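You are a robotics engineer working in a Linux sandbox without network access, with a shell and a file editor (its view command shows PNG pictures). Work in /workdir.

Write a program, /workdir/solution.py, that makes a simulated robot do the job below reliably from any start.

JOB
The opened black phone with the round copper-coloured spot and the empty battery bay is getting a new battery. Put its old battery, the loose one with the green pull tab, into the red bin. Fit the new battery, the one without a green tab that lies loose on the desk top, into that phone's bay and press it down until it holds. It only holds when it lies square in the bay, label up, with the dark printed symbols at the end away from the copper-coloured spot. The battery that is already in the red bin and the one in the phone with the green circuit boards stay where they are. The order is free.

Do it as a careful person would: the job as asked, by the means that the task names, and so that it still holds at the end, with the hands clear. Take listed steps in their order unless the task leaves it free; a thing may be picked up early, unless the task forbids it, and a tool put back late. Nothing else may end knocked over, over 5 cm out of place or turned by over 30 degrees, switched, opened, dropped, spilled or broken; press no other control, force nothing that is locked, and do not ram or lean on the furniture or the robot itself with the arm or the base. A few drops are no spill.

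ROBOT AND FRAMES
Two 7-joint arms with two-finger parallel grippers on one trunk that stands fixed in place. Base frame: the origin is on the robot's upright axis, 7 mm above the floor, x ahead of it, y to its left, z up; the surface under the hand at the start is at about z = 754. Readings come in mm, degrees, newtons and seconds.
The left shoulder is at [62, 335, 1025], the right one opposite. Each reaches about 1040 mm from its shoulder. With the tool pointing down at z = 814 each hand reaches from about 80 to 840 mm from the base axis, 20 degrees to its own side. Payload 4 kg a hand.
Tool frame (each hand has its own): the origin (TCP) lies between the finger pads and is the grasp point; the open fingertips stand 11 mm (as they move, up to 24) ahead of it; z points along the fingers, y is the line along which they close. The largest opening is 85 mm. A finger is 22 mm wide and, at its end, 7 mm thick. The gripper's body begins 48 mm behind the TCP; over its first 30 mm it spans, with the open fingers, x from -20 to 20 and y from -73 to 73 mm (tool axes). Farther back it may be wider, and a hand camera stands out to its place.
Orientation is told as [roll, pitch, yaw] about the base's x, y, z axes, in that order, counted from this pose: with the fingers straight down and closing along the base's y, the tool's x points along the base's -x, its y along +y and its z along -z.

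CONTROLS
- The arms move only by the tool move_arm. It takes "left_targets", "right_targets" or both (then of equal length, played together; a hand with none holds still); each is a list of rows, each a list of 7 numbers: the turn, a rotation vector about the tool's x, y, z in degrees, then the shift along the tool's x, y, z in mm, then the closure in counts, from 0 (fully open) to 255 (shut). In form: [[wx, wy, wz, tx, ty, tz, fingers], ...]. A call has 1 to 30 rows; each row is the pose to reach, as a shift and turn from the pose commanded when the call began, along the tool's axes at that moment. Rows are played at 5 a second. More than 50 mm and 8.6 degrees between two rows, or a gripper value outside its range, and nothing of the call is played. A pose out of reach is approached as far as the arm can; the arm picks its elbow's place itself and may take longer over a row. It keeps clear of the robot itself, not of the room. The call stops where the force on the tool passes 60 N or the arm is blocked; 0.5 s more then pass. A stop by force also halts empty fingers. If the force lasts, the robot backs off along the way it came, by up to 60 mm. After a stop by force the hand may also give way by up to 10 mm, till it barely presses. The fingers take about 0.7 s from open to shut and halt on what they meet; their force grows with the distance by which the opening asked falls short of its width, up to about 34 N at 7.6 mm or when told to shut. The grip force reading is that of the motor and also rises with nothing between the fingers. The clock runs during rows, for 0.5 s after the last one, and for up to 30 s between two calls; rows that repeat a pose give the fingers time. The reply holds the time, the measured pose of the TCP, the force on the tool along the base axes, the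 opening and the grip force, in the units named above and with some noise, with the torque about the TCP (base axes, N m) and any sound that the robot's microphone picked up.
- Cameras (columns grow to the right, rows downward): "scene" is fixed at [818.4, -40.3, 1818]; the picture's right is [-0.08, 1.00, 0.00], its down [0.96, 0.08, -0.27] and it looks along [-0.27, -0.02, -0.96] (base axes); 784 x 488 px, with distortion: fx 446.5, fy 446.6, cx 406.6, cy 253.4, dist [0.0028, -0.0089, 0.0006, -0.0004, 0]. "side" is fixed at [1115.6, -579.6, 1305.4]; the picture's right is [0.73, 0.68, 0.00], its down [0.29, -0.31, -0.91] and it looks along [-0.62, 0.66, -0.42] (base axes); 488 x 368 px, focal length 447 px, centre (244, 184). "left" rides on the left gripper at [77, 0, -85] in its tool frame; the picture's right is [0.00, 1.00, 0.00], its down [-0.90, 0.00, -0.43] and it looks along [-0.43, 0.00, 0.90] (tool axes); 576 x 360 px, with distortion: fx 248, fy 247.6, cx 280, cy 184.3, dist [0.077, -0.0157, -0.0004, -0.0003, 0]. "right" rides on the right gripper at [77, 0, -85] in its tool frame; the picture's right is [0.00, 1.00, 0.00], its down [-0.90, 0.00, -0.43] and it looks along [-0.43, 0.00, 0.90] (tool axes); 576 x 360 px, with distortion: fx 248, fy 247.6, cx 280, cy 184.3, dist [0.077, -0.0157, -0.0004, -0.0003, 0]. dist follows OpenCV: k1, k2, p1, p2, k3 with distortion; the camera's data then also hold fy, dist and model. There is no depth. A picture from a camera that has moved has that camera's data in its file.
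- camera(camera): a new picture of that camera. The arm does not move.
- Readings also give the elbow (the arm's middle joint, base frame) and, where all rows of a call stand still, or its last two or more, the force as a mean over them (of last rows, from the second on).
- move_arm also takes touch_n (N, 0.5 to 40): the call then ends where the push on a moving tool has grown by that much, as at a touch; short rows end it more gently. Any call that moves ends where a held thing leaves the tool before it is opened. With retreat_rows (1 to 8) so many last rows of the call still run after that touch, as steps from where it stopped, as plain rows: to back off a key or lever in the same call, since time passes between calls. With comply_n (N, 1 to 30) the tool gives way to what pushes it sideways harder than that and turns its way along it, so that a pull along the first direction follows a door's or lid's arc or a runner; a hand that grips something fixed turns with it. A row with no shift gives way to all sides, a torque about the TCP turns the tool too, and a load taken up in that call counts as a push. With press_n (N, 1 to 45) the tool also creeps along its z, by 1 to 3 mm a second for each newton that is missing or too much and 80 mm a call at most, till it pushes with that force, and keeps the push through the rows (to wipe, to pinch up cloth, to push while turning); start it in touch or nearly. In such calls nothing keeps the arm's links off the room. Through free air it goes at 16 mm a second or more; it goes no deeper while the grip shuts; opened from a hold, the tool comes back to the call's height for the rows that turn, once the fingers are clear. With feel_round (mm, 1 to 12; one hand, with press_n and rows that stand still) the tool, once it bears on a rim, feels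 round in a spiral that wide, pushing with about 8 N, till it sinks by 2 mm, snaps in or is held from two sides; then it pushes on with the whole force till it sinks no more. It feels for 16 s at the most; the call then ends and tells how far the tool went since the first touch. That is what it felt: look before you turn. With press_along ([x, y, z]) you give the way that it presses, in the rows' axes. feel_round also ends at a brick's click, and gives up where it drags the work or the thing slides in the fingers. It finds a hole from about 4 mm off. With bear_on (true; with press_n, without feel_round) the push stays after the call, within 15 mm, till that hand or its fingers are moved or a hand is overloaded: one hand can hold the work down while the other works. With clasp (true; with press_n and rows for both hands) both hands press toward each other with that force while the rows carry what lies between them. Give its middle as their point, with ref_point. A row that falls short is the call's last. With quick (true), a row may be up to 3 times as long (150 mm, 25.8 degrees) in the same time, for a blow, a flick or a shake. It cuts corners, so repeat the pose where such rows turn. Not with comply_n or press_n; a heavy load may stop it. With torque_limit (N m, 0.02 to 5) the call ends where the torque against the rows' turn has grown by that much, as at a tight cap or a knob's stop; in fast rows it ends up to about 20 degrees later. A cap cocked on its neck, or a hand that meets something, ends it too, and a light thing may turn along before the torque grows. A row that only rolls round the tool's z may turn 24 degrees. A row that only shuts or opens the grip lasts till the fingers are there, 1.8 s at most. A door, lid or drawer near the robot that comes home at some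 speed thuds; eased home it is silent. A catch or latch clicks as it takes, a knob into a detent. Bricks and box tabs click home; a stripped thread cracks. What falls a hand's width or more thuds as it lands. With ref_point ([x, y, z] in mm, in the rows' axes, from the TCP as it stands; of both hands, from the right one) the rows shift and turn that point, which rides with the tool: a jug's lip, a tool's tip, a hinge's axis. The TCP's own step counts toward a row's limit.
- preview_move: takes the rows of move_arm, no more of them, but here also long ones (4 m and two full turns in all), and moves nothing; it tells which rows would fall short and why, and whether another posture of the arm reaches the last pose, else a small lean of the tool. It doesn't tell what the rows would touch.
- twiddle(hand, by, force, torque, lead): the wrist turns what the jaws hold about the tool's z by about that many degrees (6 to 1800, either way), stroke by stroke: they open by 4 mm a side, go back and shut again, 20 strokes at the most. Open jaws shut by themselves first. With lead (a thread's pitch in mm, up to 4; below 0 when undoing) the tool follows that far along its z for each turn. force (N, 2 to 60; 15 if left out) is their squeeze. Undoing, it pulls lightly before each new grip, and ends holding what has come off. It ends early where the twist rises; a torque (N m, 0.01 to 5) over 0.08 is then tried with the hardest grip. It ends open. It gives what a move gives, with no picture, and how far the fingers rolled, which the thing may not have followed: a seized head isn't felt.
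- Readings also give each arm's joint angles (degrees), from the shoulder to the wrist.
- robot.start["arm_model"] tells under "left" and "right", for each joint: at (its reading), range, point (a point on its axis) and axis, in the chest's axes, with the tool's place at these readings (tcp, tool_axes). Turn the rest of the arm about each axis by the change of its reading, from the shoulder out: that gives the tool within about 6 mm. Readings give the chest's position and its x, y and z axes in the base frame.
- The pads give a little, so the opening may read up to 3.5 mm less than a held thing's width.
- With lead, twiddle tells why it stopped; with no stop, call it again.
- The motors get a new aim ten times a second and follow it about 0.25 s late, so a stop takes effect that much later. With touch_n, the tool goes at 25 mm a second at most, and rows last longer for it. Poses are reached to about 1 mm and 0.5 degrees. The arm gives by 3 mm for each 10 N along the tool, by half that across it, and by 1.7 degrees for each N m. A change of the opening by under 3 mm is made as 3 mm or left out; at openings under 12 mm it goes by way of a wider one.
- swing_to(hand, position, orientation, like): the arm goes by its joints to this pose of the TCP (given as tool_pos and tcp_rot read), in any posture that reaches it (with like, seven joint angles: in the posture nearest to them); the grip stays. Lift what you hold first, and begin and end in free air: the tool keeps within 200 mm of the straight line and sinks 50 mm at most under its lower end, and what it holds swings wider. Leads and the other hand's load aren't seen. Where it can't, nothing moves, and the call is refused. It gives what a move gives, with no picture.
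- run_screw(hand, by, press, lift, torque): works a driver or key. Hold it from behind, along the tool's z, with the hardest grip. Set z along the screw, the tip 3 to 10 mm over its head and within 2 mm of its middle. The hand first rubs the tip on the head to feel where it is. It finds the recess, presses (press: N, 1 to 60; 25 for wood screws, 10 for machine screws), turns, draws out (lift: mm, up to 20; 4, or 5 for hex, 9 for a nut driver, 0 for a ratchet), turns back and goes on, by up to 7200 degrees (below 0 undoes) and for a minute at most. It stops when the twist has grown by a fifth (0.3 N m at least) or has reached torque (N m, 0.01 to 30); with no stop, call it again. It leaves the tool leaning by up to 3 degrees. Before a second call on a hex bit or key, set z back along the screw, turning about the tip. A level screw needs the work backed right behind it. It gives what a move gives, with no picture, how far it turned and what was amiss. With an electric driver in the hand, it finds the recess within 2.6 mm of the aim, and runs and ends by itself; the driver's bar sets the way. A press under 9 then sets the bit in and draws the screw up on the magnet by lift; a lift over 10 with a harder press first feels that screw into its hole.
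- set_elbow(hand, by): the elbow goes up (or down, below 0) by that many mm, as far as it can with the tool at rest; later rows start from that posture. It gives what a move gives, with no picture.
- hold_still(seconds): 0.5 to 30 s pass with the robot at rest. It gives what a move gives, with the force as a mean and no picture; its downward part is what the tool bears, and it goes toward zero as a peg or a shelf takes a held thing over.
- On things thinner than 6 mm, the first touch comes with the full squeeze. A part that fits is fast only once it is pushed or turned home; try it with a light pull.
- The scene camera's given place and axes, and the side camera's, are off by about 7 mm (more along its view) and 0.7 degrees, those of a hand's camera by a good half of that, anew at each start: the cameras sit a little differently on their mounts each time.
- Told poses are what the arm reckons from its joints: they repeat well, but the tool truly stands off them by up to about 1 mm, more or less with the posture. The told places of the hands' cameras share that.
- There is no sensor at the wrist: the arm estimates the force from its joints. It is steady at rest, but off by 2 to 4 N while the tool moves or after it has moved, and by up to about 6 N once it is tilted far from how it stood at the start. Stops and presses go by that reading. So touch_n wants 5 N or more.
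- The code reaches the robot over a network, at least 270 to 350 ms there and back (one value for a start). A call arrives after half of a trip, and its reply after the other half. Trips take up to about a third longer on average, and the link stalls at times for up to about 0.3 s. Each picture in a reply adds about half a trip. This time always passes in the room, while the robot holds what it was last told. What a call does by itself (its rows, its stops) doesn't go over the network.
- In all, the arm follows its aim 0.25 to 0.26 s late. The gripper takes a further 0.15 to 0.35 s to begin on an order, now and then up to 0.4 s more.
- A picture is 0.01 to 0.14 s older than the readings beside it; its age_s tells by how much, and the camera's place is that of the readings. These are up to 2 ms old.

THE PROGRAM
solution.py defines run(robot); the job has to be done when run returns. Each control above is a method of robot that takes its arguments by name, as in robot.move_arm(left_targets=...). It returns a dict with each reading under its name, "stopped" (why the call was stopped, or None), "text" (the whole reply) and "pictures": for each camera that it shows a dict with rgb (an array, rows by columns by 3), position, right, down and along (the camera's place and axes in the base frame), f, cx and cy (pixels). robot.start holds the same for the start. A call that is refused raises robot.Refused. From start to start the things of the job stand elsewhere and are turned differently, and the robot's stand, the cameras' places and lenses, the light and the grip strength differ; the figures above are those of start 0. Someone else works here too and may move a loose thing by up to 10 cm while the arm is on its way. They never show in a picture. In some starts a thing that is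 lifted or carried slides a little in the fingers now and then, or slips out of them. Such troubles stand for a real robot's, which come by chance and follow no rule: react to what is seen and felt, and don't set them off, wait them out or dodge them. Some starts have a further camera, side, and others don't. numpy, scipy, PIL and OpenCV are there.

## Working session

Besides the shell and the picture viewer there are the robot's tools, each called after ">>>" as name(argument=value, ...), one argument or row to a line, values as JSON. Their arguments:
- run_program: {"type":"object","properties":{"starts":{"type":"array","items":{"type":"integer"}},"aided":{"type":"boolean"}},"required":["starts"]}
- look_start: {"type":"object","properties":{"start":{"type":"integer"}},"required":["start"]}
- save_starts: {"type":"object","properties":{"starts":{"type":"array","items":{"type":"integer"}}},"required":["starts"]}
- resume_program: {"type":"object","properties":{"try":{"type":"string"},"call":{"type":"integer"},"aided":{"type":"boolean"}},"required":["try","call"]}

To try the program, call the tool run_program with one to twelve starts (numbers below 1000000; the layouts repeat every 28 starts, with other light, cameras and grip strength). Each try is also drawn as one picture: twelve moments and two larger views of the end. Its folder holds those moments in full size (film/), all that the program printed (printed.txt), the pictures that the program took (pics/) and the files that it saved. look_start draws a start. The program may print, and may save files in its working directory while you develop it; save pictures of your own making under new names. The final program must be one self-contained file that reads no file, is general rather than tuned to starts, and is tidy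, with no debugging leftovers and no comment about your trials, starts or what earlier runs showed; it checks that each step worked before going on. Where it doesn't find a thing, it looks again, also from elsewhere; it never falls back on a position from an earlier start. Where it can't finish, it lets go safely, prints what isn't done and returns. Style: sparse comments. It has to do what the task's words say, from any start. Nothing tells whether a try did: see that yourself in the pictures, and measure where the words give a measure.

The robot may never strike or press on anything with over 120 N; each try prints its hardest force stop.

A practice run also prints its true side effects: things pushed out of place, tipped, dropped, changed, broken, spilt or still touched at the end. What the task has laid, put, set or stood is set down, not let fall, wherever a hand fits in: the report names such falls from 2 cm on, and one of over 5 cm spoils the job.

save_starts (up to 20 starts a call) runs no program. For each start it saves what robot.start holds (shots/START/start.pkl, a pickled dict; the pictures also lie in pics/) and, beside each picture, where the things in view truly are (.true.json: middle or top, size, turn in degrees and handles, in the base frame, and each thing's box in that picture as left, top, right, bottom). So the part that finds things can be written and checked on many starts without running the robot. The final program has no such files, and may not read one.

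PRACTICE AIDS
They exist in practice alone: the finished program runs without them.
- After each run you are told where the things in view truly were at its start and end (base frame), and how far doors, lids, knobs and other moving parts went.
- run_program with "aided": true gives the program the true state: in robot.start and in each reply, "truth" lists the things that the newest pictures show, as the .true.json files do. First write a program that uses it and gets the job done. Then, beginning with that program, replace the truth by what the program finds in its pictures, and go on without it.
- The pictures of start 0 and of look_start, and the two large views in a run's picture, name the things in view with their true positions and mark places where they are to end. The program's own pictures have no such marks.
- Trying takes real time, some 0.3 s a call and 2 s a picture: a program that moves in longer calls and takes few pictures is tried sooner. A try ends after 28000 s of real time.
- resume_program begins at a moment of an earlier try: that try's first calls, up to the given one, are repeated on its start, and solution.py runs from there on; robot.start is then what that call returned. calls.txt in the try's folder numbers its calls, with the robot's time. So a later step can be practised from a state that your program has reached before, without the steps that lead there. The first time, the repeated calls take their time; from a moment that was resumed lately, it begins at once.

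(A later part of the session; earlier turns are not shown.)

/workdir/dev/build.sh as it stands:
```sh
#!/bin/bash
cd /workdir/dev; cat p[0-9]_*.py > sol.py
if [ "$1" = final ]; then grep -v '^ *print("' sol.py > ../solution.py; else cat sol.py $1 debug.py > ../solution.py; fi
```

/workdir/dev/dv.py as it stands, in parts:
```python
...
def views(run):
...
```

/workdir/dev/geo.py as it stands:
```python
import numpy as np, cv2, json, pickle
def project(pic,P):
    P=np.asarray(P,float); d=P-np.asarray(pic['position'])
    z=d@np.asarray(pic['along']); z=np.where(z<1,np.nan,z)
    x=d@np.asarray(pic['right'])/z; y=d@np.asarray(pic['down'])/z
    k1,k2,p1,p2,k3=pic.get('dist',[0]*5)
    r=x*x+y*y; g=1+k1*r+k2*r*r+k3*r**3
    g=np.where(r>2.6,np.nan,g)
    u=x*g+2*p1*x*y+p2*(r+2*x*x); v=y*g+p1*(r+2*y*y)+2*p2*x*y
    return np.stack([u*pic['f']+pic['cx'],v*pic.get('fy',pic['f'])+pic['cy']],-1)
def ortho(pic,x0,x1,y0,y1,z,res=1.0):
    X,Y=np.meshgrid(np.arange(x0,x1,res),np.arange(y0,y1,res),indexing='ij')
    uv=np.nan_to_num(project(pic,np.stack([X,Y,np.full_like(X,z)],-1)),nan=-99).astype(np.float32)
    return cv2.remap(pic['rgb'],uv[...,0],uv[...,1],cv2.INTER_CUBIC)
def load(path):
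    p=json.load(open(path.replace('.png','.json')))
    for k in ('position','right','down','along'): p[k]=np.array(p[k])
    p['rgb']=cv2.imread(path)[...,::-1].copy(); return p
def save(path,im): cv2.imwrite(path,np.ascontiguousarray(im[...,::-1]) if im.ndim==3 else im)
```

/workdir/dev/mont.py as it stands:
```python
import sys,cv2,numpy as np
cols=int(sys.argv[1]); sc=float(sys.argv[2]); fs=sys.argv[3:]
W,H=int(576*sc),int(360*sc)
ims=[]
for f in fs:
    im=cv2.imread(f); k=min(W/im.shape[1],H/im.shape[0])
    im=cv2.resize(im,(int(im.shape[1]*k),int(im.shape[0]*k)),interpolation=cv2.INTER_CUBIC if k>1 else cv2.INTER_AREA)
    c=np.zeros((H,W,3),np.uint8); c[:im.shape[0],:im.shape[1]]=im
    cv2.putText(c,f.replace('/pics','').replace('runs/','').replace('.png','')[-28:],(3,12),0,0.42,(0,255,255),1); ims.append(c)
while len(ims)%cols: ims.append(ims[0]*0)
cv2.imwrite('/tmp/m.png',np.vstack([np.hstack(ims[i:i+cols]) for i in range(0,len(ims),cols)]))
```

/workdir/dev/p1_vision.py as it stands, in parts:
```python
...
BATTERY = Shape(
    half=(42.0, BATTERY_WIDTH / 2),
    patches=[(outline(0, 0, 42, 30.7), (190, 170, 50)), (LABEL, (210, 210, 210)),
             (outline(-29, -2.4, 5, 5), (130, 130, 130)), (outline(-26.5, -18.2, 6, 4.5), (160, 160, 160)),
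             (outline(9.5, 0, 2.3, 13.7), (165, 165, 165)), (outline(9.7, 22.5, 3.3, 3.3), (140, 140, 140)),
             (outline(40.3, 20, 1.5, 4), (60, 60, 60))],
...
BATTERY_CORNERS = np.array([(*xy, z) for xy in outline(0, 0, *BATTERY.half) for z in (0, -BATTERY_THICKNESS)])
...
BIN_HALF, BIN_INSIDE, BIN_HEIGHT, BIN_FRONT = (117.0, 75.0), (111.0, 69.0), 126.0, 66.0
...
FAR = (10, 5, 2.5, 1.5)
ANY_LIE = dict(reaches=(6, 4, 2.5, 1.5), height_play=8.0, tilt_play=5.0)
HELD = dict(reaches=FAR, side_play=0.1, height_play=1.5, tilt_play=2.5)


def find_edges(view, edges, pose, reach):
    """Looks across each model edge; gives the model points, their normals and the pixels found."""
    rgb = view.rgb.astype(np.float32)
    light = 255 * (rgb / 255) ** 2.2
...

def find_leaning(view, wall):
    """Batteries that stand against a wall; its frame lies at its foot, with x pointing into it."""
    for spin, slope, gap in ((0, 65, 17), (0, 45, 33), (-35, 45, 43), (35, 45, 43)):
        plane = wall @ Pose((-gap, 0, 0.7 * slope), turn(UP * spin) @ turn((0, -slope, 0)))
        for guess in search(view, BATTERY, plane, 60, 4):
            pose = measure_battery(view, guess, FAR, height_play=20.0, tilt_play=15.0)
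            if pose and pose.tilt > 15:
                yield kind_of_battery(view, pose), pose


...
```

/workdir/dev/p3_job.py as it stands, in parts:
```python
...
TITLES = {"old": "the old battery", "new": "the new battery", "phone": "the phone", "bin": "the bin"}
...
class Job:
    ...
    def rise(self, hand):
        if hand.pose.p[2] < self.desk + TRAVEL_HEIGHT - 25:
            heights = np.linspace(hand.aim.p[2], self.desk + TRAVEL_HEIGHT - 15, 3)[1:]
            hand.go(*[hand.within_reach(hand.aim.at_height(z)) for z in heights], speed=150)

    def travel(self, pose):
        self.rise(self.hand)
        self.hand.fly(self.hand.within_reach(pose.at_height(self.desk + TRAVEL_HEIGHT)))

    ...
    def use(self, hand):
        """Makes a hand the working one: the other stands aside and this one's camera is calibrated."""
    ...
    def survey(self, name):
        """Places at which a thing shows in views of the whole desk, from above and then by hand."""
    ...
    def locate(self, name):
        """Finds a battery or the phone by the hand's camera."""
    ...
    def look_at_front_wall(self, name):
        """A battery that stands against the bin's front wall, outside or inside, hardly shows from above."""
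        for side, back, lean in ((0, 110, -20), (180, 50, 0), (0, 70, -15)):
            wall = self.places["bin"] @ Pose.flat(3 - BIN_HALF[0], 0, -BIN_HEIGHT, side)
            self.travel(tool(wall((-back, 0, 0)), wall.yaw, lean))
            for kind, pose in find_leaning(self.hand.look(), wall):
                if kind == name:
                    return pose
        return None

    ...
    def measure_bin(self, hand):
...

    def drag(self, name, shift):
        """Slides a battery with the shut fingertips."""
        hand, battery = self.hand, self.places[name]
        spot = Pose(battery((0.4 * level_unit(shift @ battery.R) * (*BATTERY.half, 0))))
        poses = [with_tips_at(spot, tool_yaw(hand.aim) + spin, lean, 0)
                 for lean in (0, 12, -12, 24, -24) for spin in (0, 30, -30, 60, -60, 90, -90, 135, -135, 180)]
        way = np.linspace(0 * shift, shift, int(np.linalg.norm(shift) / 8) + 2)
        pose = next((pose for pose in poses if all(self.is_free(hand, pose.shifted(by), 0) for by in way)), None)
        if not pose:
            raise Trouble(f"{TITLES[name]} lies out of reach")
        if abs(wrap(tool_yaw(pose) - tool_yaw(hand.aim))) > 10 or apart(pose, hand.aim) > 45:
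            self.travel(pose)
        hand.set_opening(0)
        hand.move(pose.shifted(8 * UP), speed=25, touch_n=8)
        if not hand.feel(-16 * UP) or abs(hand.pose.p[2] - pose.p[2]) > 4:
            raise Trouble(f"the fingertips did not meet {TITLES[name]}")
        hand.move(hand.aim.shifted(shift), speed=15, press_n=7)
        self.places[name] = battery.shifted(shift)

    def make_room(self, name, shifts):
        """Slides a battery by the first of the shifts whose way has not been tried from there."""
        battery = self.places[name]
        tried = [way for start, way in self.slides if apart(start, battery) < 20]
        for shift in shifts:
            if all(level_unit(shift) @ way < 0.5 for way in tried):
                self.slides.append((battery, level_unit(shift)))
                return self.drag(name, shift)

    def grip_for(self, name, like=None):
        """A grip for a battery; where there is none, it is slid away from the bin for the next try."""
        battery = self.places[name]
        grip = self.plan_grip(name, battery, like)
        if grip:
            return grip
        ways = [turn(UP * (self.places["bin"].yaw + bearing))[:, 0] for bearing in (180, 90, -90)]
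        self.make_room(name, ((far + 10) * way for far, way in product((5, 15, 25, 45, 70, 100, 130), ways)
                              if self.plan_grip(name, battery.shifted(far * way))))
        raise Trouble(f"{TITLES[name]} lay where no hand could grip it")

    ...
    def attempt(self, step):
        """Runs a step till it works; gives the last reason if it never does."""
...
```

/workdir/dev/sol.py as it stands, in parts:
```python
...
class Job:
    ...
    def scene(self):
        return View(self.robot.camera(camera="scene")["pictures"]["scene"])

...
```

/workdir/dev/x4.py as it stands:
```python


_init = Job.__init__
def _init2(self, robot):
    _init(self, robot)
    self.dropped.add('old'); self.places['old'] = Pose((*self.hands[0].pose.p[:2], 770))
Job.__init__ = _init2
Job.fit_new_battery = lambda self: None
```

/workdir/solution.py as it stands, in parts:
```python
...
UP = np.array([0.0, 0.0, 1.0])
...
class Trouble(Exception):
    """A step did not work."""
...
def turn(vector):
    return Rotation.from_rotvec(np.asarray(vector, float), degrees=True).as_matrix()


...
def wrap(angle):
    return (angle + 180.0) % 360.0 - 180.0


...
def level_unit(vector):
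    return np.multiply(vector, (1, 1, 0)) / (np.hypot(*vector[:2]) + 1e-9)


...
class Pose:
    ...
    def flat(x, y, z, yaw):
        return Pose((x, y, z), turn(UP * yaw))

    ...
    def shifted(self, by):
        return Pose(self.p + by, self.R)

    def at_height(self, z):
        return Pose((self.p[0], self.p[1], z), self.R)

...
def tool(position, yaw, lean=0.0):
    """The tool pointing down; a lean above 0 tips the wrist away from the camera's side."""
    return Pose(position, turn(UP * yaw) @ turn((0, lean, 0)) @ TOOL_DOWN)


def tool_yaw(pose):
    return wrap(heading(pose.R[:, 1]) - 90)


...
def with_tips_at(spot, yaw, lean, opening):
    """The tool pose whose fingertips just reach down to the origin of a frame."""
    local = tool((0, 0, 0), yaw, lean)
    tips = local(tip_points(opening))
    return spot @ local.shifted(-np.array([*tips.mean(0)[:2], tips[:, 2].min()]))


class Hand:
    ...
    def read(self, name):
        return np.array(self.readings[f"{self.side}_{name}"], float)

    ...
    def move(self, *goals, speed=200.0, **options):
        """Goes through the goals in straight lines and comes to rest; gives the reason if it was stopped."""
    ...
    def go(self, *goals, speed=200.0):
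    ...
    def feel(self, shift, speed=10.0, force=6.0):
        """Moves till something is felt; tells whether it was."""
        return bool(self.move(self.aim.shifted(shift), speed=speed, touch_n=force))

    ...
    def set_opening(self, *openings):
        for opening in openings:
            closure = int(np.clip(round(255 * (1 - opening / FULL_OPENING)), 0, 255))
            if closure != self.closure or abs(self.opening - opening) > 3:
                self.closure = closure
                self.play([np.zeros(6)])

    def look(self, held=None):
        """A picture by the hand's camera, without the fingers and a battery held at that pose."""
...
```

View /tmp/m.png

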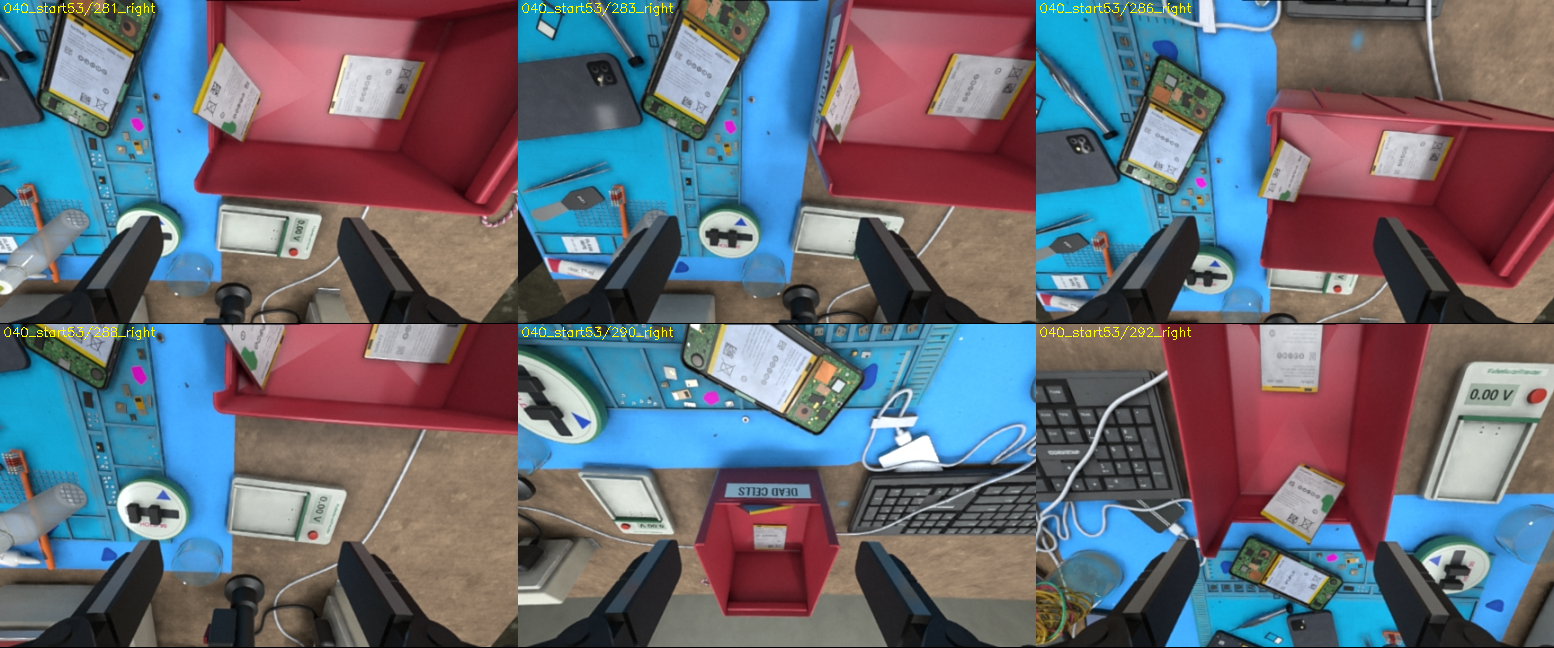

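```bash
cd /workdir; python3 - <<'E'
import json,glob
fs=sorted(glob.glob('shots/*/pics/*scene.true.json'))
J=json.load(open(fs[0])); J=J if isinstance(J,list) else J.get('things',J)
for t in J: print(str(t)[:190])
E
python3 dev/mont.py 2 1.2 runs/040_start1008/pics/208_scene.png runs/040_start1008/pics/000_side.png
```

```text
{'name': 'green-tab battery', 'centre': [509.0, 153.0, 756.0], 'size': [62.0, 84.0, 4.0], 'yaw': -87.0, 'tilt': 0, 'foot_top_z': [754.0, 758.0], 'box': [485, 241, 511, 275]}
{'name': 'red battery bin', 'centre': [834.0, -42.0, 818.0], 'size': [150.0, 235.0, 125.0], 'yaw': -88.0, 'tilt': 1, 'foot_top_z': [754.0, 883.0], 'handles': [[720.0, -46.0, 819.0]], 'box': 
{'name': 'opened black phone', 'centre': [397.0, 15.0, 760.0], 'size': [73.0, 162.0, 7.0], 'yaw': -27.0, 'tilt': 0, 'foot_top_z': [756.0, 763.0], 'box': [412, 184, 478, 237]}
{'name': 'needle cap', 'centre': [525.0, -264.0, 871.0], 'size': [22.0, 22.0, 45.0], 'yaw': -87.0, 'tilt': 0, 'foot_top_z': [849.0, 894.0], 'box': [317, 231, 328, 242]}
{'name': 'spirit bottle cap', 'centre': [584.0, 244.0, 859.0], 'size': [22.0, 22.0, 12.0], 'yaw': -87.0, 'tilt': 0, 'foot_top_z': [853.0, 865.0], 'box': [541, 277, 552, 287]}
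{'name': 'steel tweezers', 'centre': [420.0, -201.0, 761.0], 'size': [5.0, 120.0, 9.0], 'yaw': -65.0, 'tilt': 0, 'foot_top_z': [756.0, 766.0], 'box': [352, 191, 368, 231]}
{'name': 'tweezer leg', 'centre': [415.0, -209.0, 761.0], 'moves': 'turns', 'axis': [-0.01, 0.0, 1.0], 'pivot': [368.0, -228.0, 760.0], 'now': -0.0, 'shut_open': [0.0, 4.0]}
{'name': 'grey back shell', 'centre': [434.0, -103.0, 760.0], 'size': [77.0, 166.0, 8.0], 'yaw': -75.0, 'tilt': 0, 'foot_top_z': [756.0, 764.0], 'box': [378, 188, 418, 253]}
{'name': 'speaker cover', 'centre': [366.0, -46.0, 762.0], 'size': [68.0, 22.0, 1.0], 'yaw': -27.0, 'tilt': 0, 'foot_top_z': [762.0, 763.0], 'box': [413, 185, 432, 209]}
{'name': 'needle bottle', 'centre': [525.0, -264.0, 808.0], 'size': [38.0, 38.0, 103.0], 'yaw': -87.0, 'tilt': 0, 'foot_top_z': [756.0, 859.0], 'box': [316, 233, 337, 256]}
{'name': 'cased phone', 'centre': [419.0, 252.0, 758.0], 'size': [78.0, 9.0, 167.0], 'yaw': -99.0, 'tilt': 90, 'foot_top_z': [754.0, 763.0], 'box': [517, 193, 559, 261]}
{'name': 'flat pry tool', 'centre': [407.0, -250.0, 758.0], 'size': [32.0, 107.0, 3.0], 'yaw': -61.0, 'tilt': 0, 'foot_top_z': [756.0, 759.0], 'box': [331, 187, 353, 225]}
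{'name': 'board cover', 'centre': [422.0, 63.0, 762.0], 'size': [68.0, 48.0, 1.0], 'yaw': -27.0, 'tilt': 0, 'foot_top_z': [762.0, 763.0], 'box': [449, 206, 478, 236]}
{'name': 'white phone plug', 'centre': [342.0, 308.0, 756.0], 'size': [10.0, 6.0, 23.0], 'yaw': 96.0, 'tilt': 90, 'foot_top_z': [753.0, 759.0], 'box': [558, 197, 562, 209]}
```

View /tmp/m.png

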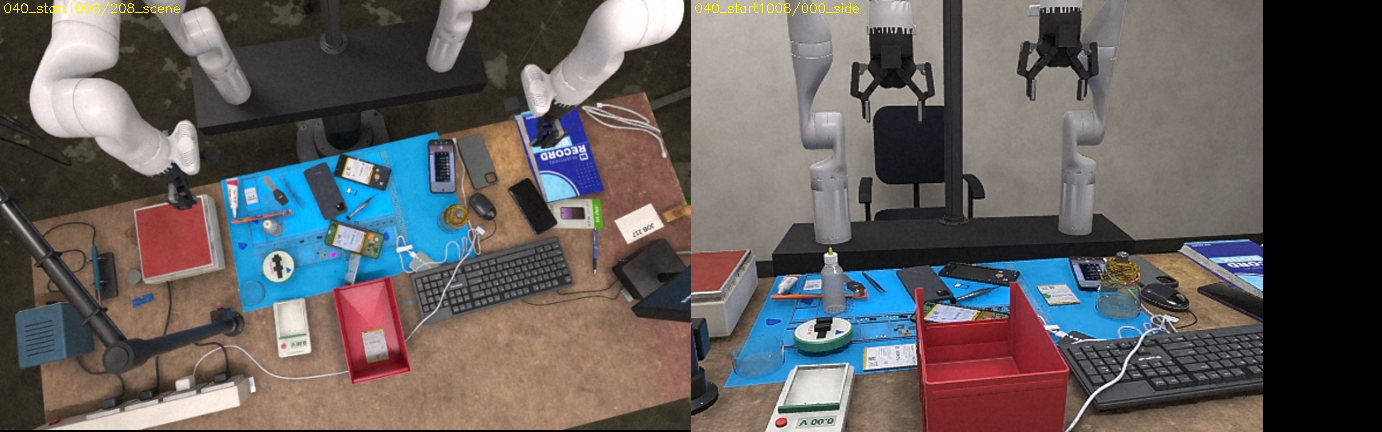

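```bash
cd /workdir/dev; cp ../solution.py old/solution_040.py; mkdir -p old/v040 && cp p[0-3]_*.py old/v040/; cat ed.py; python3 - <<'E'
def sub(f,a,b):
    s=open(f).read(); assert s.count(a)==1,(f,a,s.count(a)); open(f,'w').write(s.replace(a,b))
sub('p1_vision.py','''def find_leaning(view, wall):
    """Batteries that stand against a wall; its frame lies at its foot, with x pointing into it."""
    for spin, slope, gap in ((0, 65, 17), (0, 45, 33), (-35, 45, 43), (35, 45, 43)):
        plane = wall @ Pose((-gap, 0, 0.7 * slope), turn(UP * spin) @ turn((0, -slope, 0)))
''','''def find_standing(view, foot, stances):
    """Batteries that stand before a frame on the desk, whose x points away from the camera."""
    for spin, slope, gap in stances:
        plane = foot @ Pose((-gap, 0, 0.7 * slope), turn(UP * spin) @ turn((0, -slope, 0)))
''')
sub('p1_vision.py','''HELD = dict(reaches=FAR, side_play=0.1, height_play=1.5, tilt_play=2.5)
''','''HELD = dict(reaches=FAR, side_play=0.1, height_play=1.5, tilt_play=2.5)

# How a battery may stand: its turn, its slope and its gap to a place.
LEANING = [(0, 65, 17), (0, 45, 33), (-35, 45, 43), (35, 45, 43)]
UPRIGHT = [(spin, 90, gap) for gap in (0, 45, -45) for spin in (0, -20, 20, -40, 40)]
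''')
sub('p3_job.py','''        """A battery that stands against the bin's front wall, outside or inside, hardly shows from above."""
        for side, back, lean in ((0, 110, -20), (180, 50, 0), (0, 70, -15)):
            wall = self.places["bin"] @ Pose.flat(3 - BIN_HALF[0], 0, -BIN_HEIGHT, side)
            self.travel(tool(wall((-back, 0, 0)), wall.yaw, lean))
            for kind, pose in find_leaning(self.hand.look(), wall):
''','''        """A battery that stands at the bin's front wall, outside or inside, hardly shows from above."""
        for stances, gap, side, back, lean in ((LEANING, -3, 0, 110, -20), (LEANING, -3, 180, 50, 0),
                                               (UPRIGHT, 50, 70, 90, -20), (LEANING, -3, 0, 70, -15),
                                               (UPRIGHT, 50, -70, 90, -20), (UPRIGHT, 50, 0, 90, -20)):
            foot = self.places["bin"] @ Pose.flat(-gap - BIN_HALF[0], 0, -BIN_HEIGHT, side)
            self.travel(tool(foot((-back, 0, 0)), foot.yaw, lean))
            for kind, pose in find_standing(self.hand.look(), foot, stances):
''')
sub('p3_job.py','''    def drag(self, name, shift):
        """Slides a battery with the shut fingertips."""
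        hand, battery = self.hand, self.places[name]
        spot = Pose(battery((0.4 * level_unit(shift @ battery.R) * (*BATTERY.half, 0))))
        poses = [with_tips_at(spot, tool_yaw(hand.aim) + spin, lean, 0)
''','''    def point_at(self, name, spot, shift):
        """Brings the shut fingertips just over a spot, turned so that they have room to go on by that shift."""
        hand = self.hand
        poses = [with_tips_at(Pose(spot), tool_yaw(hand.aim) + spin, lean, 0)
''')
sub('p3_job.py','''        hand.move(pose.shifted(8 * UP), speed=25, touch_n=8)
        if not hand.feel(-16 * UP)''','''        hand.move(pose.shifted(8 * UP), speed=25, touch_n=8)
        return pose

    def tip_over(self, name):
        """Lays down a battery that stands on an edge: label up, unless the bin is in the way."""
        battery, ahead = self.places[name], self.places["bin"].R[:, 0]
        label = level_unit(battery.R[:, 2])
        way = label if label @ ahead < -0.2 else -label
        corners = battery(BATTERY_CORNERS) - battery.p
        aside = min(np.cross(way, UP), np.cross(UP, way), key=lambda side: side @ ahead)
        start = ((corners @ way).min() - 28) * way + 20 * aside + (corners[:, 2].max() - 22) * UP
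        shift = (15 - start @ way) * way
        self.point_at(name, battery.p + start, shift)
        self.hand.feel(shift, speed=20)
        self.places[name] = battery.shifted(BATTERY.half[1] * way)

    def drag(self, name, shift):
        """Slides a battery with the shut fingertips."""
        hand, battery = self.hand, self.places[name]
        pose = self.point_at(name, battery(0.4 * level_unit(shift @ battery.R) * (*BATTERY.half, 0)), shift)
        if not hand.feel(-16 * UP)''')
sub('p3_job.py','''        """A grip for a battery; where there is none, it is slid away from the bin for the next try."""''','''        """A grip for a battery; where there is none, it is laid down or slid from the bin for the next try."""''')
sub('p3_job.py','''            return grip
        ways =''','''            return grip
        if battery.tilt > 55:
            self.tip_over(name)
            raise Trouble(f"{TITLES[name]} stood on its edge")
        ways =''')
E
./build.sh x4.py; python3 -c "import ast;ast.parse(open('/workdir/solution.py').read())"
```

```text
def sub(f,a,b,n=1):
    s=open(f).read(); assert s.count(a)>=1,(f,a); open(f,'w').write(s.replace(a,b) if n==0 else s.replace(a,b,n))
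def between(f,a,b,new):
    s=open(f).read(); i=s.index(a); j=s.index(b,i) if b else len(s); open(f,'w').write(s[:i]+new+s[j:])
```

>>> resume_program(
  try="040_start1008",
  call=147,
  aided=true,
)

```text
start 1008: the program ran to its end; ended at 469 s after 91 calls; force stops 0; side effects: none; picture: runs/041_start1008/film.png
truly, at the start (base frame, mm): green-tab battery middle [509.0, 153.0, 763.0], turned -87.0 degrees; red battery bin middle [834.0, -42.0, 825.0], turned -88.0 degrees; opened black phone middle [397.0, 15.0, 766.0], turned -27.0 degrees; needle cap middle [525.0, -264.0, 878.0], turned -87.0 degrees; spirit bottle cap middle [584.0, 244.0, 866.0], turned -87.0 degrees; needle bottle middle [525.0, -264.0, 814.0], turned -87.0 degrees; grey back shell middle [434.0, -103.0, 767.0], turned -75.0 degrees; steel tweezers middle [420.0, -201.0, 767.0], turned -65.0 degrees; tweezer leg middle [415.0, -209.0, 767.0], turned to -0.0 degrees (shut 0.0, open 4.0); silicone repair mat middle [491.0, -116.0, 763.0], turned -87.0 degrees; flat pry tool middle [407.0, -250.0, 764.0], turned -61.0 degrees; speaker cover middle [366.0, -46.0, 769.0], turned -27.0 degrees; SIM card middle [444.0, -35.0, 764.0], turned -32.0 degrees; precision screwdriver swivel cap middle [527.0, -51.0, 770.0], turned to -0.0 degrees (shut 0.0, open 360.0); SIM tray middle [449.0, -27.0, 764.0], turned -32.0 degrees; earpiece speaker middle [569.0, -142.0, 764.0], turned -94.0 degrees
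truly, at the end (base frame, mm): green-tab battery middle [792.0, -39.0, 769.0], turned -51.0 degrees; red battery bin middle [834.0, -42.0, 825.0], turned -88.0 degrees; opened black phone middle [397.0, 15.0, 766.0], turned -27.0 degrees; needle cap middle [525.0, -264.0, 878.0], turned -87.0 degrees; spirit bottle cap middle [584.0, 244.0, 866.0], turned -87.0 degrees; needle bottle middle [525.0, -264.0, 814.0], turned -87.0 degrees; grey phone case middle [422.0, 361.0, 765.0], turned -82.0 degrees; glue tube middle [410.0, -373.0, 768.0], turned -90.0 degrees; orange toothbrush middle [481.0, -296.0, 773.0], turned 91.0 degrees; wipe sachet middle [412.0, -321.0, 764.0], turned -86.0 degrees; blue opening pick middle [486.0, -319.0, 763.0], turned 113.0 degrees; glass spirit bottle middle [584.0, 244.0, 814.0], turned -87.0 degrees; heat plate middle [512.0, -522.0, 802.0], turned -87.0 degrees; computer mouse middle [562.0, 343.0, 776.0], turned -59.0 degrees; left mouse button middle [582.0, 369.0, 780.0], slid to -0.0 (shut 0.0, open 1.0); mouse wheel middle [588.0, 359.0, 779.0], turned to -0.0 degrees (shut 0.0, open 360.0)
truly, parts that move: tweezer leg turns from 0 (shut) to 4 (open) degrees: -0 at the start, -0 to -0 on the way, -0 at the end; precision screwdriver swivel cap turns from 0 (shut) to 360 (open) degrees: -0 at the start, -0 to -0 on the way, -0 at the end; left mouse button slides from 0 (shut) to 1 (open) mm: -0 at the start, -0 to -0 on the way, -0 at the end; mouse wheel turns from 0 (shut) to 360 (open) degrees: -0 at the start, -0 to -0 on the way, -0 at the end; pad Enter key slides from 0 (shut) to 2 (open) mm: -0 at the start, -0 to -0 on the way, -0 at the end; pad plus key slides from 0 (shut) to 2 (open) mm: -0 at the start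, -0 to -0 on the way, -0 at the end; pad minus key slides from 0 (shut) to 2 (open) mm: -0 at the start, -0 to -0 on the way, -0 at the end; pad 3 key slides from 0 (shut) to 2 (open) mm: -0 at the start, -0 to -0 on the way, -0 at the end
Retry: the old battery stood on its edge
Done: the old battery lies in the bin
```

```bash
cd /workdir/dev; grep -v "^    fit\|measure_battery None" ../runs/041_start1008/log.txt | grep -v "cam " | cut -c1-150 | sed -n 24,100p; python3 - <<'E'
from dv import *
print(sorted(views('041')))
E
```

```text
    find_back None
  #26 t314.8 r [651.4, -159.0, 962.3] [0.0, 0.0, -133.1] F [2.3, 1.5, -0.3] w 85.1 0.0 J27,47,27,52,-20,84,41
    find_batteries [('fitted', <[586.55 -58.32 771.42] yaw 63.53 tilt 2.0>)]
    find_back None
  #28 t322.6 r [610.1, -49.2, 962.4] [0.1, -20.0, 2.0] F [2.2, -0.3, -0.7] w 85.1 0.1 J33,34,2,79,11,50,145
    measure_battery <[669.13 -64.36 800.51] yaw -23.95 tilt 63.7>
    measure_battery <[589.78 -58.45 773.18] yaw 62.39 tilt 57.4>
  #30 t328.5 r [675.8, -48.1, 961.3] [-2.2, -5.4, -73.2] F [0.8, 1.9, -0.3] w 85.1 0.2 J27,69,16,2,-10,111,82
  #31 t332.2 r [677.8, -48.3, 960.5] [-1.7, -4.9, -77.5] F [3.2, 0.8, -0.4] w 85.1 0.1 J27,70,27,1,-22,112,78
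  #32 t335.5 r [675.2, -49.3, 974.0] [-1.4, -4.4, -77.5] F [3.6, 0.7, -3.8] w 85.1 0.1 J27,68,37,1,-32,113,78
  #33 t341.0 r [621.2, -105.2, 1001.9] [-0.3, -0.2, -177.4] F [3.5, 1.7, -0.4] w 85.1 0.0 J31,44,24,50,-16,88,-10 hand=right position=[621.09954350797
  #34 t343.4 r [769.7, -45.2, 962.5] [-5.2, 15.0, -178.9] F [2.5, 1.8, -1.2] w 85.1 0.0 J26,61,22,24,-20,80,-15
  #36 t350.2 r [638.5, -133.4, 962.4] [-0.6, -19.7, 71.9] F [3.4, 1.1, -1.0] w 85.1 0.1 J26,39,29,73,-39,68,-98
    measure_battery <[669.06 -68.73 778.96] yaw -26.66 tilt 83.9>
  #38 t353.9 r [667.6, -28.9, 961.5] [-0.2, 0.2, 71.6] F [2.8, 0.0, -0.6] w 85.1 0.1 J32,61,34,23,-30,99,-128
  #39 t355.9 r [667.6, -28.9, 961.8] [-0.2, 0.1, 71.6] F [2.8, 0.0, -0.6] w 0.0 23.5 J32,61,34,23,-30,99,-128
  #40 t362.7 r [668.0, -29.4, 820.5] [-0.2, 0.2, 71.6] F [2.8, 1.6, 0.3] w 0.0 23.3 J36,65,32,44,-30,78,-122 touch_n=8
  #41 t366.3 r [645.6, -74.2, 821.6] [-0.2, 0.1, 71.6] F [2.5, 1.3, -0.8] w 0.0 23.1 J37,59,34,58,-30,70,-116 touch_n=6.0
      TRUE green-tab battery [653.0, -107.0, 767.0] 67.0 175
      TRUE red battery bin [834.0, -42.0, 825.0] -88.0 1
Retry: the old battery stood on its edge
  #42 t369.3 r [644.4, -73.8, 947.8] [-0.2, 0.1, 71.6] F [2.2, 1.7, -0.9] w 0.0 23.5 J36,53,35,47,-27,87,-119
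  #43 t371.1 r [644.3, -73.7, 947.4] [-0.2, 0.2, 71.6] F [2.3, 1.6, -0.8] w 85.1 0.1 J36,53,35,47,-27,87,-119
  #44 t377.5 r [449.2, -358.6, 1100.5] [0.2, -0.4, -90.2] F [1.9, 1.2, -2.5] w 85.1 0.1 J-2,10,3,85,0,84,94
    find_bin <[815.29 -43.12 887.94] yaw 1.20 tilt 0.0>
  #47 t382.3 r [766.6, -45.4, 961.0] [0.4, 18.0, -148.5] F [1.6, 0.4, -1.3] w 85.1 0.0 J24,57,12,33,-14,73,15
  #48 t383.9 r [765.0, -44.4, 962.4] [0.4, 18.1, -148.5] F [1.9, -0.4, -2.0] w 85.1 0.0 J24,56,12,34,-14,73,15
  #50 t386.5 r [798.4, -45.1, 962.1] [2.3, 21.6, -132.4] F [2.5, 0.4, -2.5] w 85.1 0.1 J19,62,7,23,-16,76,32
  #52 t389.4 r [627.4, -124.2, 962.0] [0.5, 0.0, -133.2] F [4.2, -0.7, -2.1] w 85.1 0.1 J25,44,12,56,-8,80,32
    find_batteries [('fitted', <[586.58 -58.56 771.71] yaw 63.36 tilt 2.1>)]
    find_back <[ 652.3  -107.71  767.49] yaw 156.87 tilt 2.8>
  #54 t396.9 r [652.2, -107.3, 962.0] [-1.5, -2.8, -22.9] F [3.3, 2.4, -1.3] w 85.1 0.0 J18,49,-12,47,12,84,130
  #55 t398.7 r [652.1, -107.5, 919.7] [-1.5, -2.8, -23.0] F [1.3, 2.2, 0.4] w 85.1 0.0 J18,50,-10,53,11,77,130
    measure_back <[ 653.94 -107.48  766.73] yaw 156.41 tilt 4.3>
  #57 t403.8 r [654.5, -108.0, 839.4] [-2.4, -1.5, -23.3] F [1.2, 0.9, 0.1] w 85.1 0.0 J18,56,-10,56,12,70,129 touch_n=8
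    measure_back <[ 654.63 -107.85  765.41] yaw 156.60 tilt 4.1>
  #59 t407.1 r [654.6, -107.4, 801.1] [-1.6, -1.5, -23.3] F [2.2, 0.7, 1.3] w 85.1 0.0 J17,58,-10,59,12,64,129 touch_n=8
    measure_back <[ 654.75 -107.91  765.81] yaw 156.92 tilt 4.0>
  #61 t409.4 r [655.7, -107.5, 795.8] [-1.6, -1.5, -23.3] F [1.1, 1.2, 1.0] w 85.1 0.1 J17,58,-10,59,12,64,129
  #62 t410.8 r [655.7, -107.5, 795.7] [-1.6, -1.5, -22.8] F [1.2, 0.7, 0.3] w 69.2 0.0 J17,58,-10,59,12,64,129
  #63 t414.1 r [655.1, -107.1, 780.9] [-1.9, -1.5, -22.9] F [1.6, 0.0, 1.0] w 69.5 0.7 J17,60,-10,59,12,62,129 touch_n=6.0 stopped in row 12 (right ha
depth 2.4 slope 0.03 side -0.12 180 -5 0
  #64 t415.9 r [655.5, -106.9, 795.2] [-1.7, -1.5, -22.9] F [0.6, 0.8, -2.4] w 69.2 0.0 J17,59,-10,59,12,64,129
  #65 t417.8 r [637.4, -98.7, 797.1] [-1.7, -1.6, -22.9] F [4.4, 0.8, -1.1] w 69.2 0.1 J18,57,-10,63,12,62,127
  #66 t421.0 r [636.6, -99.0, 780.0] [-1.8, -1.5, -22.9] F [2.9, 1.0, 1.4] w 69.2 0.3 J18,58,-10,64,13,60,127 touch_n=6.0 stopped in row 12 (right han
depth 4.7 slope 0.03 side -0.11 180 -5 20
  #67 t422.6 r [636.1, -99.0, 781.8] [-1.7, -1.5, -22.9] F [2.7, 1.5, -0.3] w 69.2 0.0 J18,58,-10,64,13,60,127
  #68 t424.3 r [635.9, -100.1, 783.0] [-1.8, -1.6, -22.9] F [2.4, 1.9, -0.3] w 69.2 0.1 J18,58,-10,64,13,60,127
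  #69 t425.9 r [636.0, -99.0, 782.0] [-1.8, -1.5, -22.9] F [2.9, 0.7, -0.4] w 69.2 0.2 J18,58,-10,64,13,60,127
  #70 t427.4 r [636.1, -99.0, 782.1] [-1.8, -1.5, -22.9] F [2.9, 0.6, -0.4] w 65.2 0.1 J18,58,-10,64,13,60,127
  #71 t429.0 r [635.9, -99.3, 782.4] [-1.8, -1.5, -22.9] F [3.0, 0.7, -0.3] w 62.3 0.1 J18,58,-10,64,13,60,127
  #72 t430.5 r [635.9, -99.5, 782.4] [-1.8, -1.5, -22.9] F [3.0, 0.6, -0.1] w 61.9 20.5 J18,58,-10,64,13,60,127
  #73 t431.9 r [635.9, -99.6, 782.5] [-1.8, -1.5, -22.9] F [2.9, 0.6, -0.1] w 61.9 43.3 J18,58,-10,64,13,60,127
    measure_back <[ 654.92 -108.22  765.82] yaw 155.74 tilt 4.2>
held [-20.44  -0.    17.23] [  -7.93    0.83 -178.64]
  #75 t434.6 r [635.8, -99.1, 811.7] [-1.8, -1.5, -22.9] F [2.4, 0.1, -3.5] w 61.9 43.0 J18,55,-11,63,13,63,127
      TRUE green-tab battery [653.0, -107.0, 796.0] 67.0 175
    measure_back None
entry [145, 144, 143, 141, 137, 133] <[-34.49  11.58  -6.3 ] yaw 40.00 tilt 18.0>
  #77 t440.3 r [616.7, -49.3, 811.3] [0.3, -0.3, -138.0] F [1.9, 2.2, -1.9] w 61.9 43.4 J33,55,15,63,-13,64,23
      TRUE green-tab battery [603.0, -62.0, 795.0] -48.0 174
      TRUE green-tab battery [603.0, -61.0, 796.0] -48.0 174
    measure_back None
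    has_bin_moved False
entry [145, 144, 143, 141, 137, 133] <[-34.49  11.58  -6.3 ] yaw 40.00 tilt 18.0>
  #80 t445.6 r [798.8, -31.5, 880.4] [0.1, 18.1, -137.9] F [3.0, 1.7, -2.2] w 61.9 42.4 J21,69,10,21,-17,74,26
      TRUE green-tab battery [790.0, -40.0, 860.0] -48.0 156
      TRUE green-tab battery [790.0, -39.0, 860.0] -48.0 156
    measure_back <[788.19 -41.12 857.64] yaw 40.97 tilt 22.9>
held [-20.68  -0.    17.18] [  -7.45    1.88 -178.83]
  #82 t449.9 r [798.8, -30.8, 819.5] [0.1, 18.1, -137.9] F [2.3, 0.0, -1.1] w 61.9 42.8 J21,71,10,29,-17,65,28 touch_n=8
      TRUE green-tab battery [790.0, -39.0, 799.0] -48.0 156
  #83 t453.4 r [799.7, -30.5, 800.6] [0.2, 17.9, -137.9] F [1.8, -0.3, -0.6] w 61.9 42.9 J22,72,12,29,-20,64,29 touch_n=6.0 stopped in row 14 (right h
      TRUE green-tab battery [790.0, -39.0, 782.0] -48.0 161
    measure_back <[789.87 -39.49 778.34] yaw 41.84 tilt 22.7>
held [-19.52   0.02  17.09] [  -7.47    0.23 -179.59]
  #85 t455.5 r [800.0, -30.4, 800.9] [0.1, 18.0, -137.9] F [2.2, -0.1, -1.0] w 66.9 0.0 J22,72,12,29,-20,63,29 heard: thud
[5, 7, 9, 11, 13, 15, 17, 19, 21, 23, 25, 27, 29, 35, 37, 49, 51, 53, 56, 58, 60, 74, 76, 78, 81, 84, 89]
```

```bash
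cd /workdir/dev; python3 - <<'E'
from ed import sub
sub('p3_job.py','''        start = ((corners @ way).min() - 28) * way + 20 * aside + (corners[:, 2].max() - 22) * UP
        shift = (15 - start @ way) * way
        self.point_at(name, battery.p + start, shift)
''','''        start = ((corners @ way).min() - 28) * way + 20 * aside + (np.ptp(corners[:, 2]) - 24) * UP
        shift = (15 - start @ way) * way
        self.point_at(name, battery.at_height(self.desk).p + start, shift)
''')
E
cat > x8.py <<'E'


PLACEMENTS = [(60, 0, 10), (100, 20, 35), (60, -10, 65), (55, 0, 150), (95, 0, 180), (50, 10, 215), (70, 0, 250)]
FINISH = True
def _restand(job, gap, y, yaw):
    T = job.robot.T['green-tab battery']
    hand = job.hands[1]; job.use(hand)
    now = T[1] + 90
    by = wrap(yaw - now)
    ty = min((now, now + 180), key=lambda a: abs(wrap(a + by / 2 + 90)))
    g = tool((*T[0][:2], T[0][2] + 30), ty)
    job.travel(g); hand.set_opening(40); hand.go(g, speed=100); hand.set_opening(20, 10, 0)
    hand.go(g.shifted(80 * UP), speed=80)
    to = job.places['bin']((-117 - gap, y, 0))
    h = tool((*to[:2], g.p[2]), ty + by)
    hand.go(h.shifted(80 * UP), h.shifted(6 * UP), speed=80); hand.feel(-10 * UP); hand.go(hand.aim.shifted(1.0 * UP))
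    hand.set_opening(14, 40); job.rise(hand); hand.set_opening(85); hand.look()
def run(robot):
    job = Job(robot); job.dropped.add('old'); job.measure_bin(job.hands[1])
    job.travel(tool((620, -60, 0), -130)); job.hand.look()
    job.survey = lambda name: iter(()) if name == 'old' else Job.survey(job, name)
    for pl in PLACEMENTS:
        _restand(job, *pl)
        job.places['old'] = Pose(job.places['bin']((-46, 0, 0)))
        if pl is PLACEMENTS[-1] and FINISH:
            print('Done placed', robot.T['green-tab battery']); del job.survey
            print('Done', job.attempt(job.bin_old_battery)); break
        try: p = job.locate('old')
        except Trouble as t: p = t
        print('Done', robot.T['green-tab battery'], p, robot.n)
        if abs(robot.T['green-tab battery'][2] - 90) > 10: break
E
./build.sh x8.py; sed -i 's/\[-8:\]/[-14:]/' debug.py ../solution.py
```

```text
(no output)
```

>>> resume_program(
  try="040_start1008",
  call=147,
  aided=true,
)

```text
start 1008: the program ran to its end; ended at 319 s after 28 calls; force stops 0; side effects: none; picture: runs/042_start1008/film.png
truly, at the start (base frame, mm): green-tab battery middle [509.0, 153.0, 763.0], turned -87.0 degrees; red battery bin middle [834.0, -42.0, 825.0], turned -88.0 degrees; opened black phone middle [397.0, 15.0, 766.0], turned -27.0 degrees; needle cap middle [525.0, -264.0, 878.0], turned -87.0 degrees; spirit bottle cap middle [584.0, 244.0, 866.0], turned -87.0 degrees; needle bottle middle [525.0, -264.0, 814.0], turned -87.0 degrees; grey back shell middle [434.0, -103.0, 767.0], turned -75.0 degrees; steel tweezers middle [420.0, -201.0, 767.0], turned -65.0 degrees; tweezer leg middle [415.0, -209.0, 767.0], turned to -0.0 degrees (shut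 0.0, open 4.0); silicone repair mat middle [491.0, -116.0, 763.0], turned -87.0 degrees; flat pry tool middle [407.0, -250.0, 764.0], turned -61.0 degrees; speaker cover middle [366.0, -46.0, 769.0], turned -27.0 degrees; SIM card middle [444.0, -35.0, 764.0], turned -32.0 degrees; precision screwdriver swivel cap middle [527.0, -51.0, 770.0], turned to -0.0 degrees (shut 0.0, open 360.0); SIM tray middle [449.0, -27.0, 764.0], turned -32.0 degrees; earpiece speaker middle [569.0, -142.0, 764.0], turned -94.0 degrees
truly, at the end (base frame, mm): green-tab battery middle [675.0, -63.0, 791.0], turned -123.0 degrees; red battery bin middle [834.0, -42.0, 825.0], turned -88.0 degrees; opened black phone middle [397.0, 15.0, 766.0], turned -27.0 degrees; green battery pull tab middle [679.0, -70.0, 767.0], turned to 2.9 degrees (shut 0.0, open 150.0); vibration motor middle [648.0, -75.0, 762.0], turned -87.0 degrees; shield can middle [629.0, -91.0, 764.0], turned -79.0 degrees; pink pull tab middle [624.0, -110.0, 763.0], turned -62.0 degrees; opened green-board phone middle [592.0, -43.0, 769.0], turned -26.0 degrees; silver battery middle [587.0, -57.0, 770.0], turned -26.0 degrees; shield can middle [632.0, -134.0, 764.0], turned -92.0 degrees; shield can middle [609.0, -127.0, 764.0], turned -83.0 degrees; yellow flex strip middle [622.0, -140.0, 764.0], turned -77.0 degrees; shield can middle [613.0, -154.0, 764.0], turned -78.0 degrees; shield can middle [601.0, -145.0, 764.0], turned -94.0 degrees; white charging lead middle [780.0, -23.0, 767.0]; earpiece speaker middle [569.0, -142.0, 764.0], turned -94.0 degrees
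truly, parts that move: tweezer leg turns from 0 (shut) to 4 (open) degrees: -0 at the start, -0 to -0 on the way, -0 at the end; precision screwdriver swivel cap turns from 0 (shut) to 360 (open) degrees: -0 at the start, -0 to -0 on the way, -0 at the end; green battery pull tab turns from 0 (shut) to 150 (open) degrees: 1.6 at the start, 1.6 to 2.9 on the way, 2.9 at the end; left mouse button slides from 0 (shut) to 1 (open) mm: -0 at the start, -0 to -0 on the way, -0 at the end; right mouse button slides from 0 (shut) to 1 (open) mm: -0 at the start, -0 to -0 on the way, -0 at the end; pad Enter key slides from 0 (shut) to 2 (open) mm: -0 at the start, -0 to -0 on the way, -0 at the end; pad plus key slides from 0 (shut) to 2 (open) mm: -0 at the start, -0 to -0 on the way, -0 at the end; pad minus key slides from 0 (shut) to 2 (open) mm: -0 at the start, -0 to -0 on the way, -0 at the end
CRASH Traceback (most recent call last):
```

```bash
cd /workdir/dev; tail -24 ../runs/042_start1008/log.txt | cut -c1-220
```

```text
  #24 t308.3 r [674.2, -62.7, 822.2] [-0.2, 0.0, -33.0] F [2.0, 0.1, 0.6] w 40.5 0.1 J26,62,8,46,-8,73,127
  #25 t309.7 r [674.3, -62.7, 822.4] [-0.1, 0.0, -33.0] F [2.1, 0.3, 0.6] w 20.3 0.0 J26,62,8,46,-8,73,127
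      TRUE green-tab battery [673.0, -66.0, 793.0] -126.0 70
      TRUE red battery bin [834.0, -42.0, 825.0] -88.0 1
  #26 t311.3 r [674.3, -62.7, 822.4] [-0.2, 0.0, -33.0] F [2.1, 0.0, 0.2] w 10.4 0.4 J26,62,8,46,-8,73,127
      TRUE green-tab battery [673.0, -66.0, 794.0] -138.0 77
  #27 t317.1 r [674.3, -62.7, 822.2] [-0.1, 0.0, -33.0] F [2.4, 0.0, -0.4] w 4.4 20.3 J26,62,8,46,-8,73,127
      TRUE green-tab battery [675.0, -63.0, 792.0] 149.0 90
  #28 t319.0 r [673.9, -62.9, 880.0] [0.0, -0.1, -32.9] F [2.4, -0.3, -1.7] w 0.0 33.2 J26,59,8,41,-7,80,126 stopped in row 6 (right hand): the held thing left the tool; the commanded pose is now the measured one
      TRUE green-tab battery [675.0, -63.0, 791.0] -123.0 89
CRASH Traceback (most recent call last):
  File "solution.py", line 1427, in run
    try: _run(_Spy(robot))
         ~~~~^^^^^^^^^^^^^
  File "solution.py", line 1373, in run
    _restand(job, *pl)
    ~~~~~~~~^^^^^^^^^^
  File "solution.py", line 1363, in _restand
    hand.go(g.shifted(80 * UP), speed=80)
    ~~~~~~~^^^^^^^^^^^^^^^^^^^^^^^^^^^^^^
  File "solution.py", line 712, in go
    raise Trouble(f"the {self.side} hand was stopped ({stopped})")
<run_path>.Trouble: the right hand was stopped (stopped in row 6 (right hand): the held thing left the tool; the commanded pose is now the measured one)
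```

```bash
cd /workdir/dev; cat > x8.py <<'E'


PLACEMENTS = [(60, 0, 10, 0), (100, 20, 35, 0), (38, -10, 50, 1), (55, 0, 150, 0), (42, 0, 140, 1), (95, 0, 180, 0), (44, 10, 215, 1), (30, 0, 245, 1)]
FINISH = True
_now = [-35]
def _restand(job, gap, y, yaw, lean):
    hand = job.hands[1]; job.use(hand)
    for _ in range(5):
        T = job.robot.T['green-tab battery']
        now = _now[0]
        by = wrap(yaw - now)
        ty = min((now, now + 180), key=lambda a: abs(wrap(a + by / 2 + 90)))
        g = tool((*T[0][:2], T[0][2] + 30), ty)
        job.travel(g); hand.set_opening(50); hand.go(g, speed=100); hand.set_opening(30, 20, 10, 0)
        to = job.places['bin']((-117 - gap, y, 0))
        h = tool((*to[:2], job.desk + 61), ty + by)
        if lean:
            h = max((h @ Pose((0, 0, 60), turn((a, 0, 0))) @ Pose((0, 0, -60)) for a in (-9, 9)), key=lambda p: p.p[0])
        mid = job.places['bin']((-117 - 65, 0, 0))
        try:
            hand.go(g.shifted(14 * UP), speed=80)
            hand.go(tool((*mid[:2], g.p[2] + 14), ty), speed=80)
            hand.go(tool((*mid[:2], g.p[2] + 14), ty + by), h.shifted(14 * UP), h.shifted(6 * UP), speed=80); hand.feel(-10 * UP); hand.go(hand.aim.shifted(1.0 * UP))
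            ok = True
        except Trouble: ok = False
        _now[0] = now + wrap(tool_yaw(hand.pose) - ty)
        hand.set_opening(14, 30, 50); job.rise(hand); hand.set_opening(85); hand.look()
        if ok or not 50 < job.robot.T['green-tab battery'][2] < 130: return
def run(robot):
    job = Job(robot); job.dropped.add('old'); job.measure_bin(job.hands[1])
    job.travel(tool((620, -60, 0), -130)); job.hand.look()
    job.survey = lambda name: iter(()) if name == 'old' else Job.survey(job, name)
    for pl in PLACEMENTS:
        _restand(job, *pl)
        job.places['old'] = Pose(job.places['bin']((-46, 0, 0)))
        if pl is PLACEMENTS[-1] and FINISH:
            print('Done placed', robot.T['green-tab battery']); del job.survey
            print('Done', job.attempt(job.bin_old_battery)); break
        try: p = job.locate('old')
        except Trouble as t: p = t
        print('Done', robot.T['green-tab battery'], round(_now[0]), p, robot.n)
        if abs(robot.T['green-tab battery'][2] - 90) > 40: break
E
./build.sh x8.py
```

```text
(no output)
```

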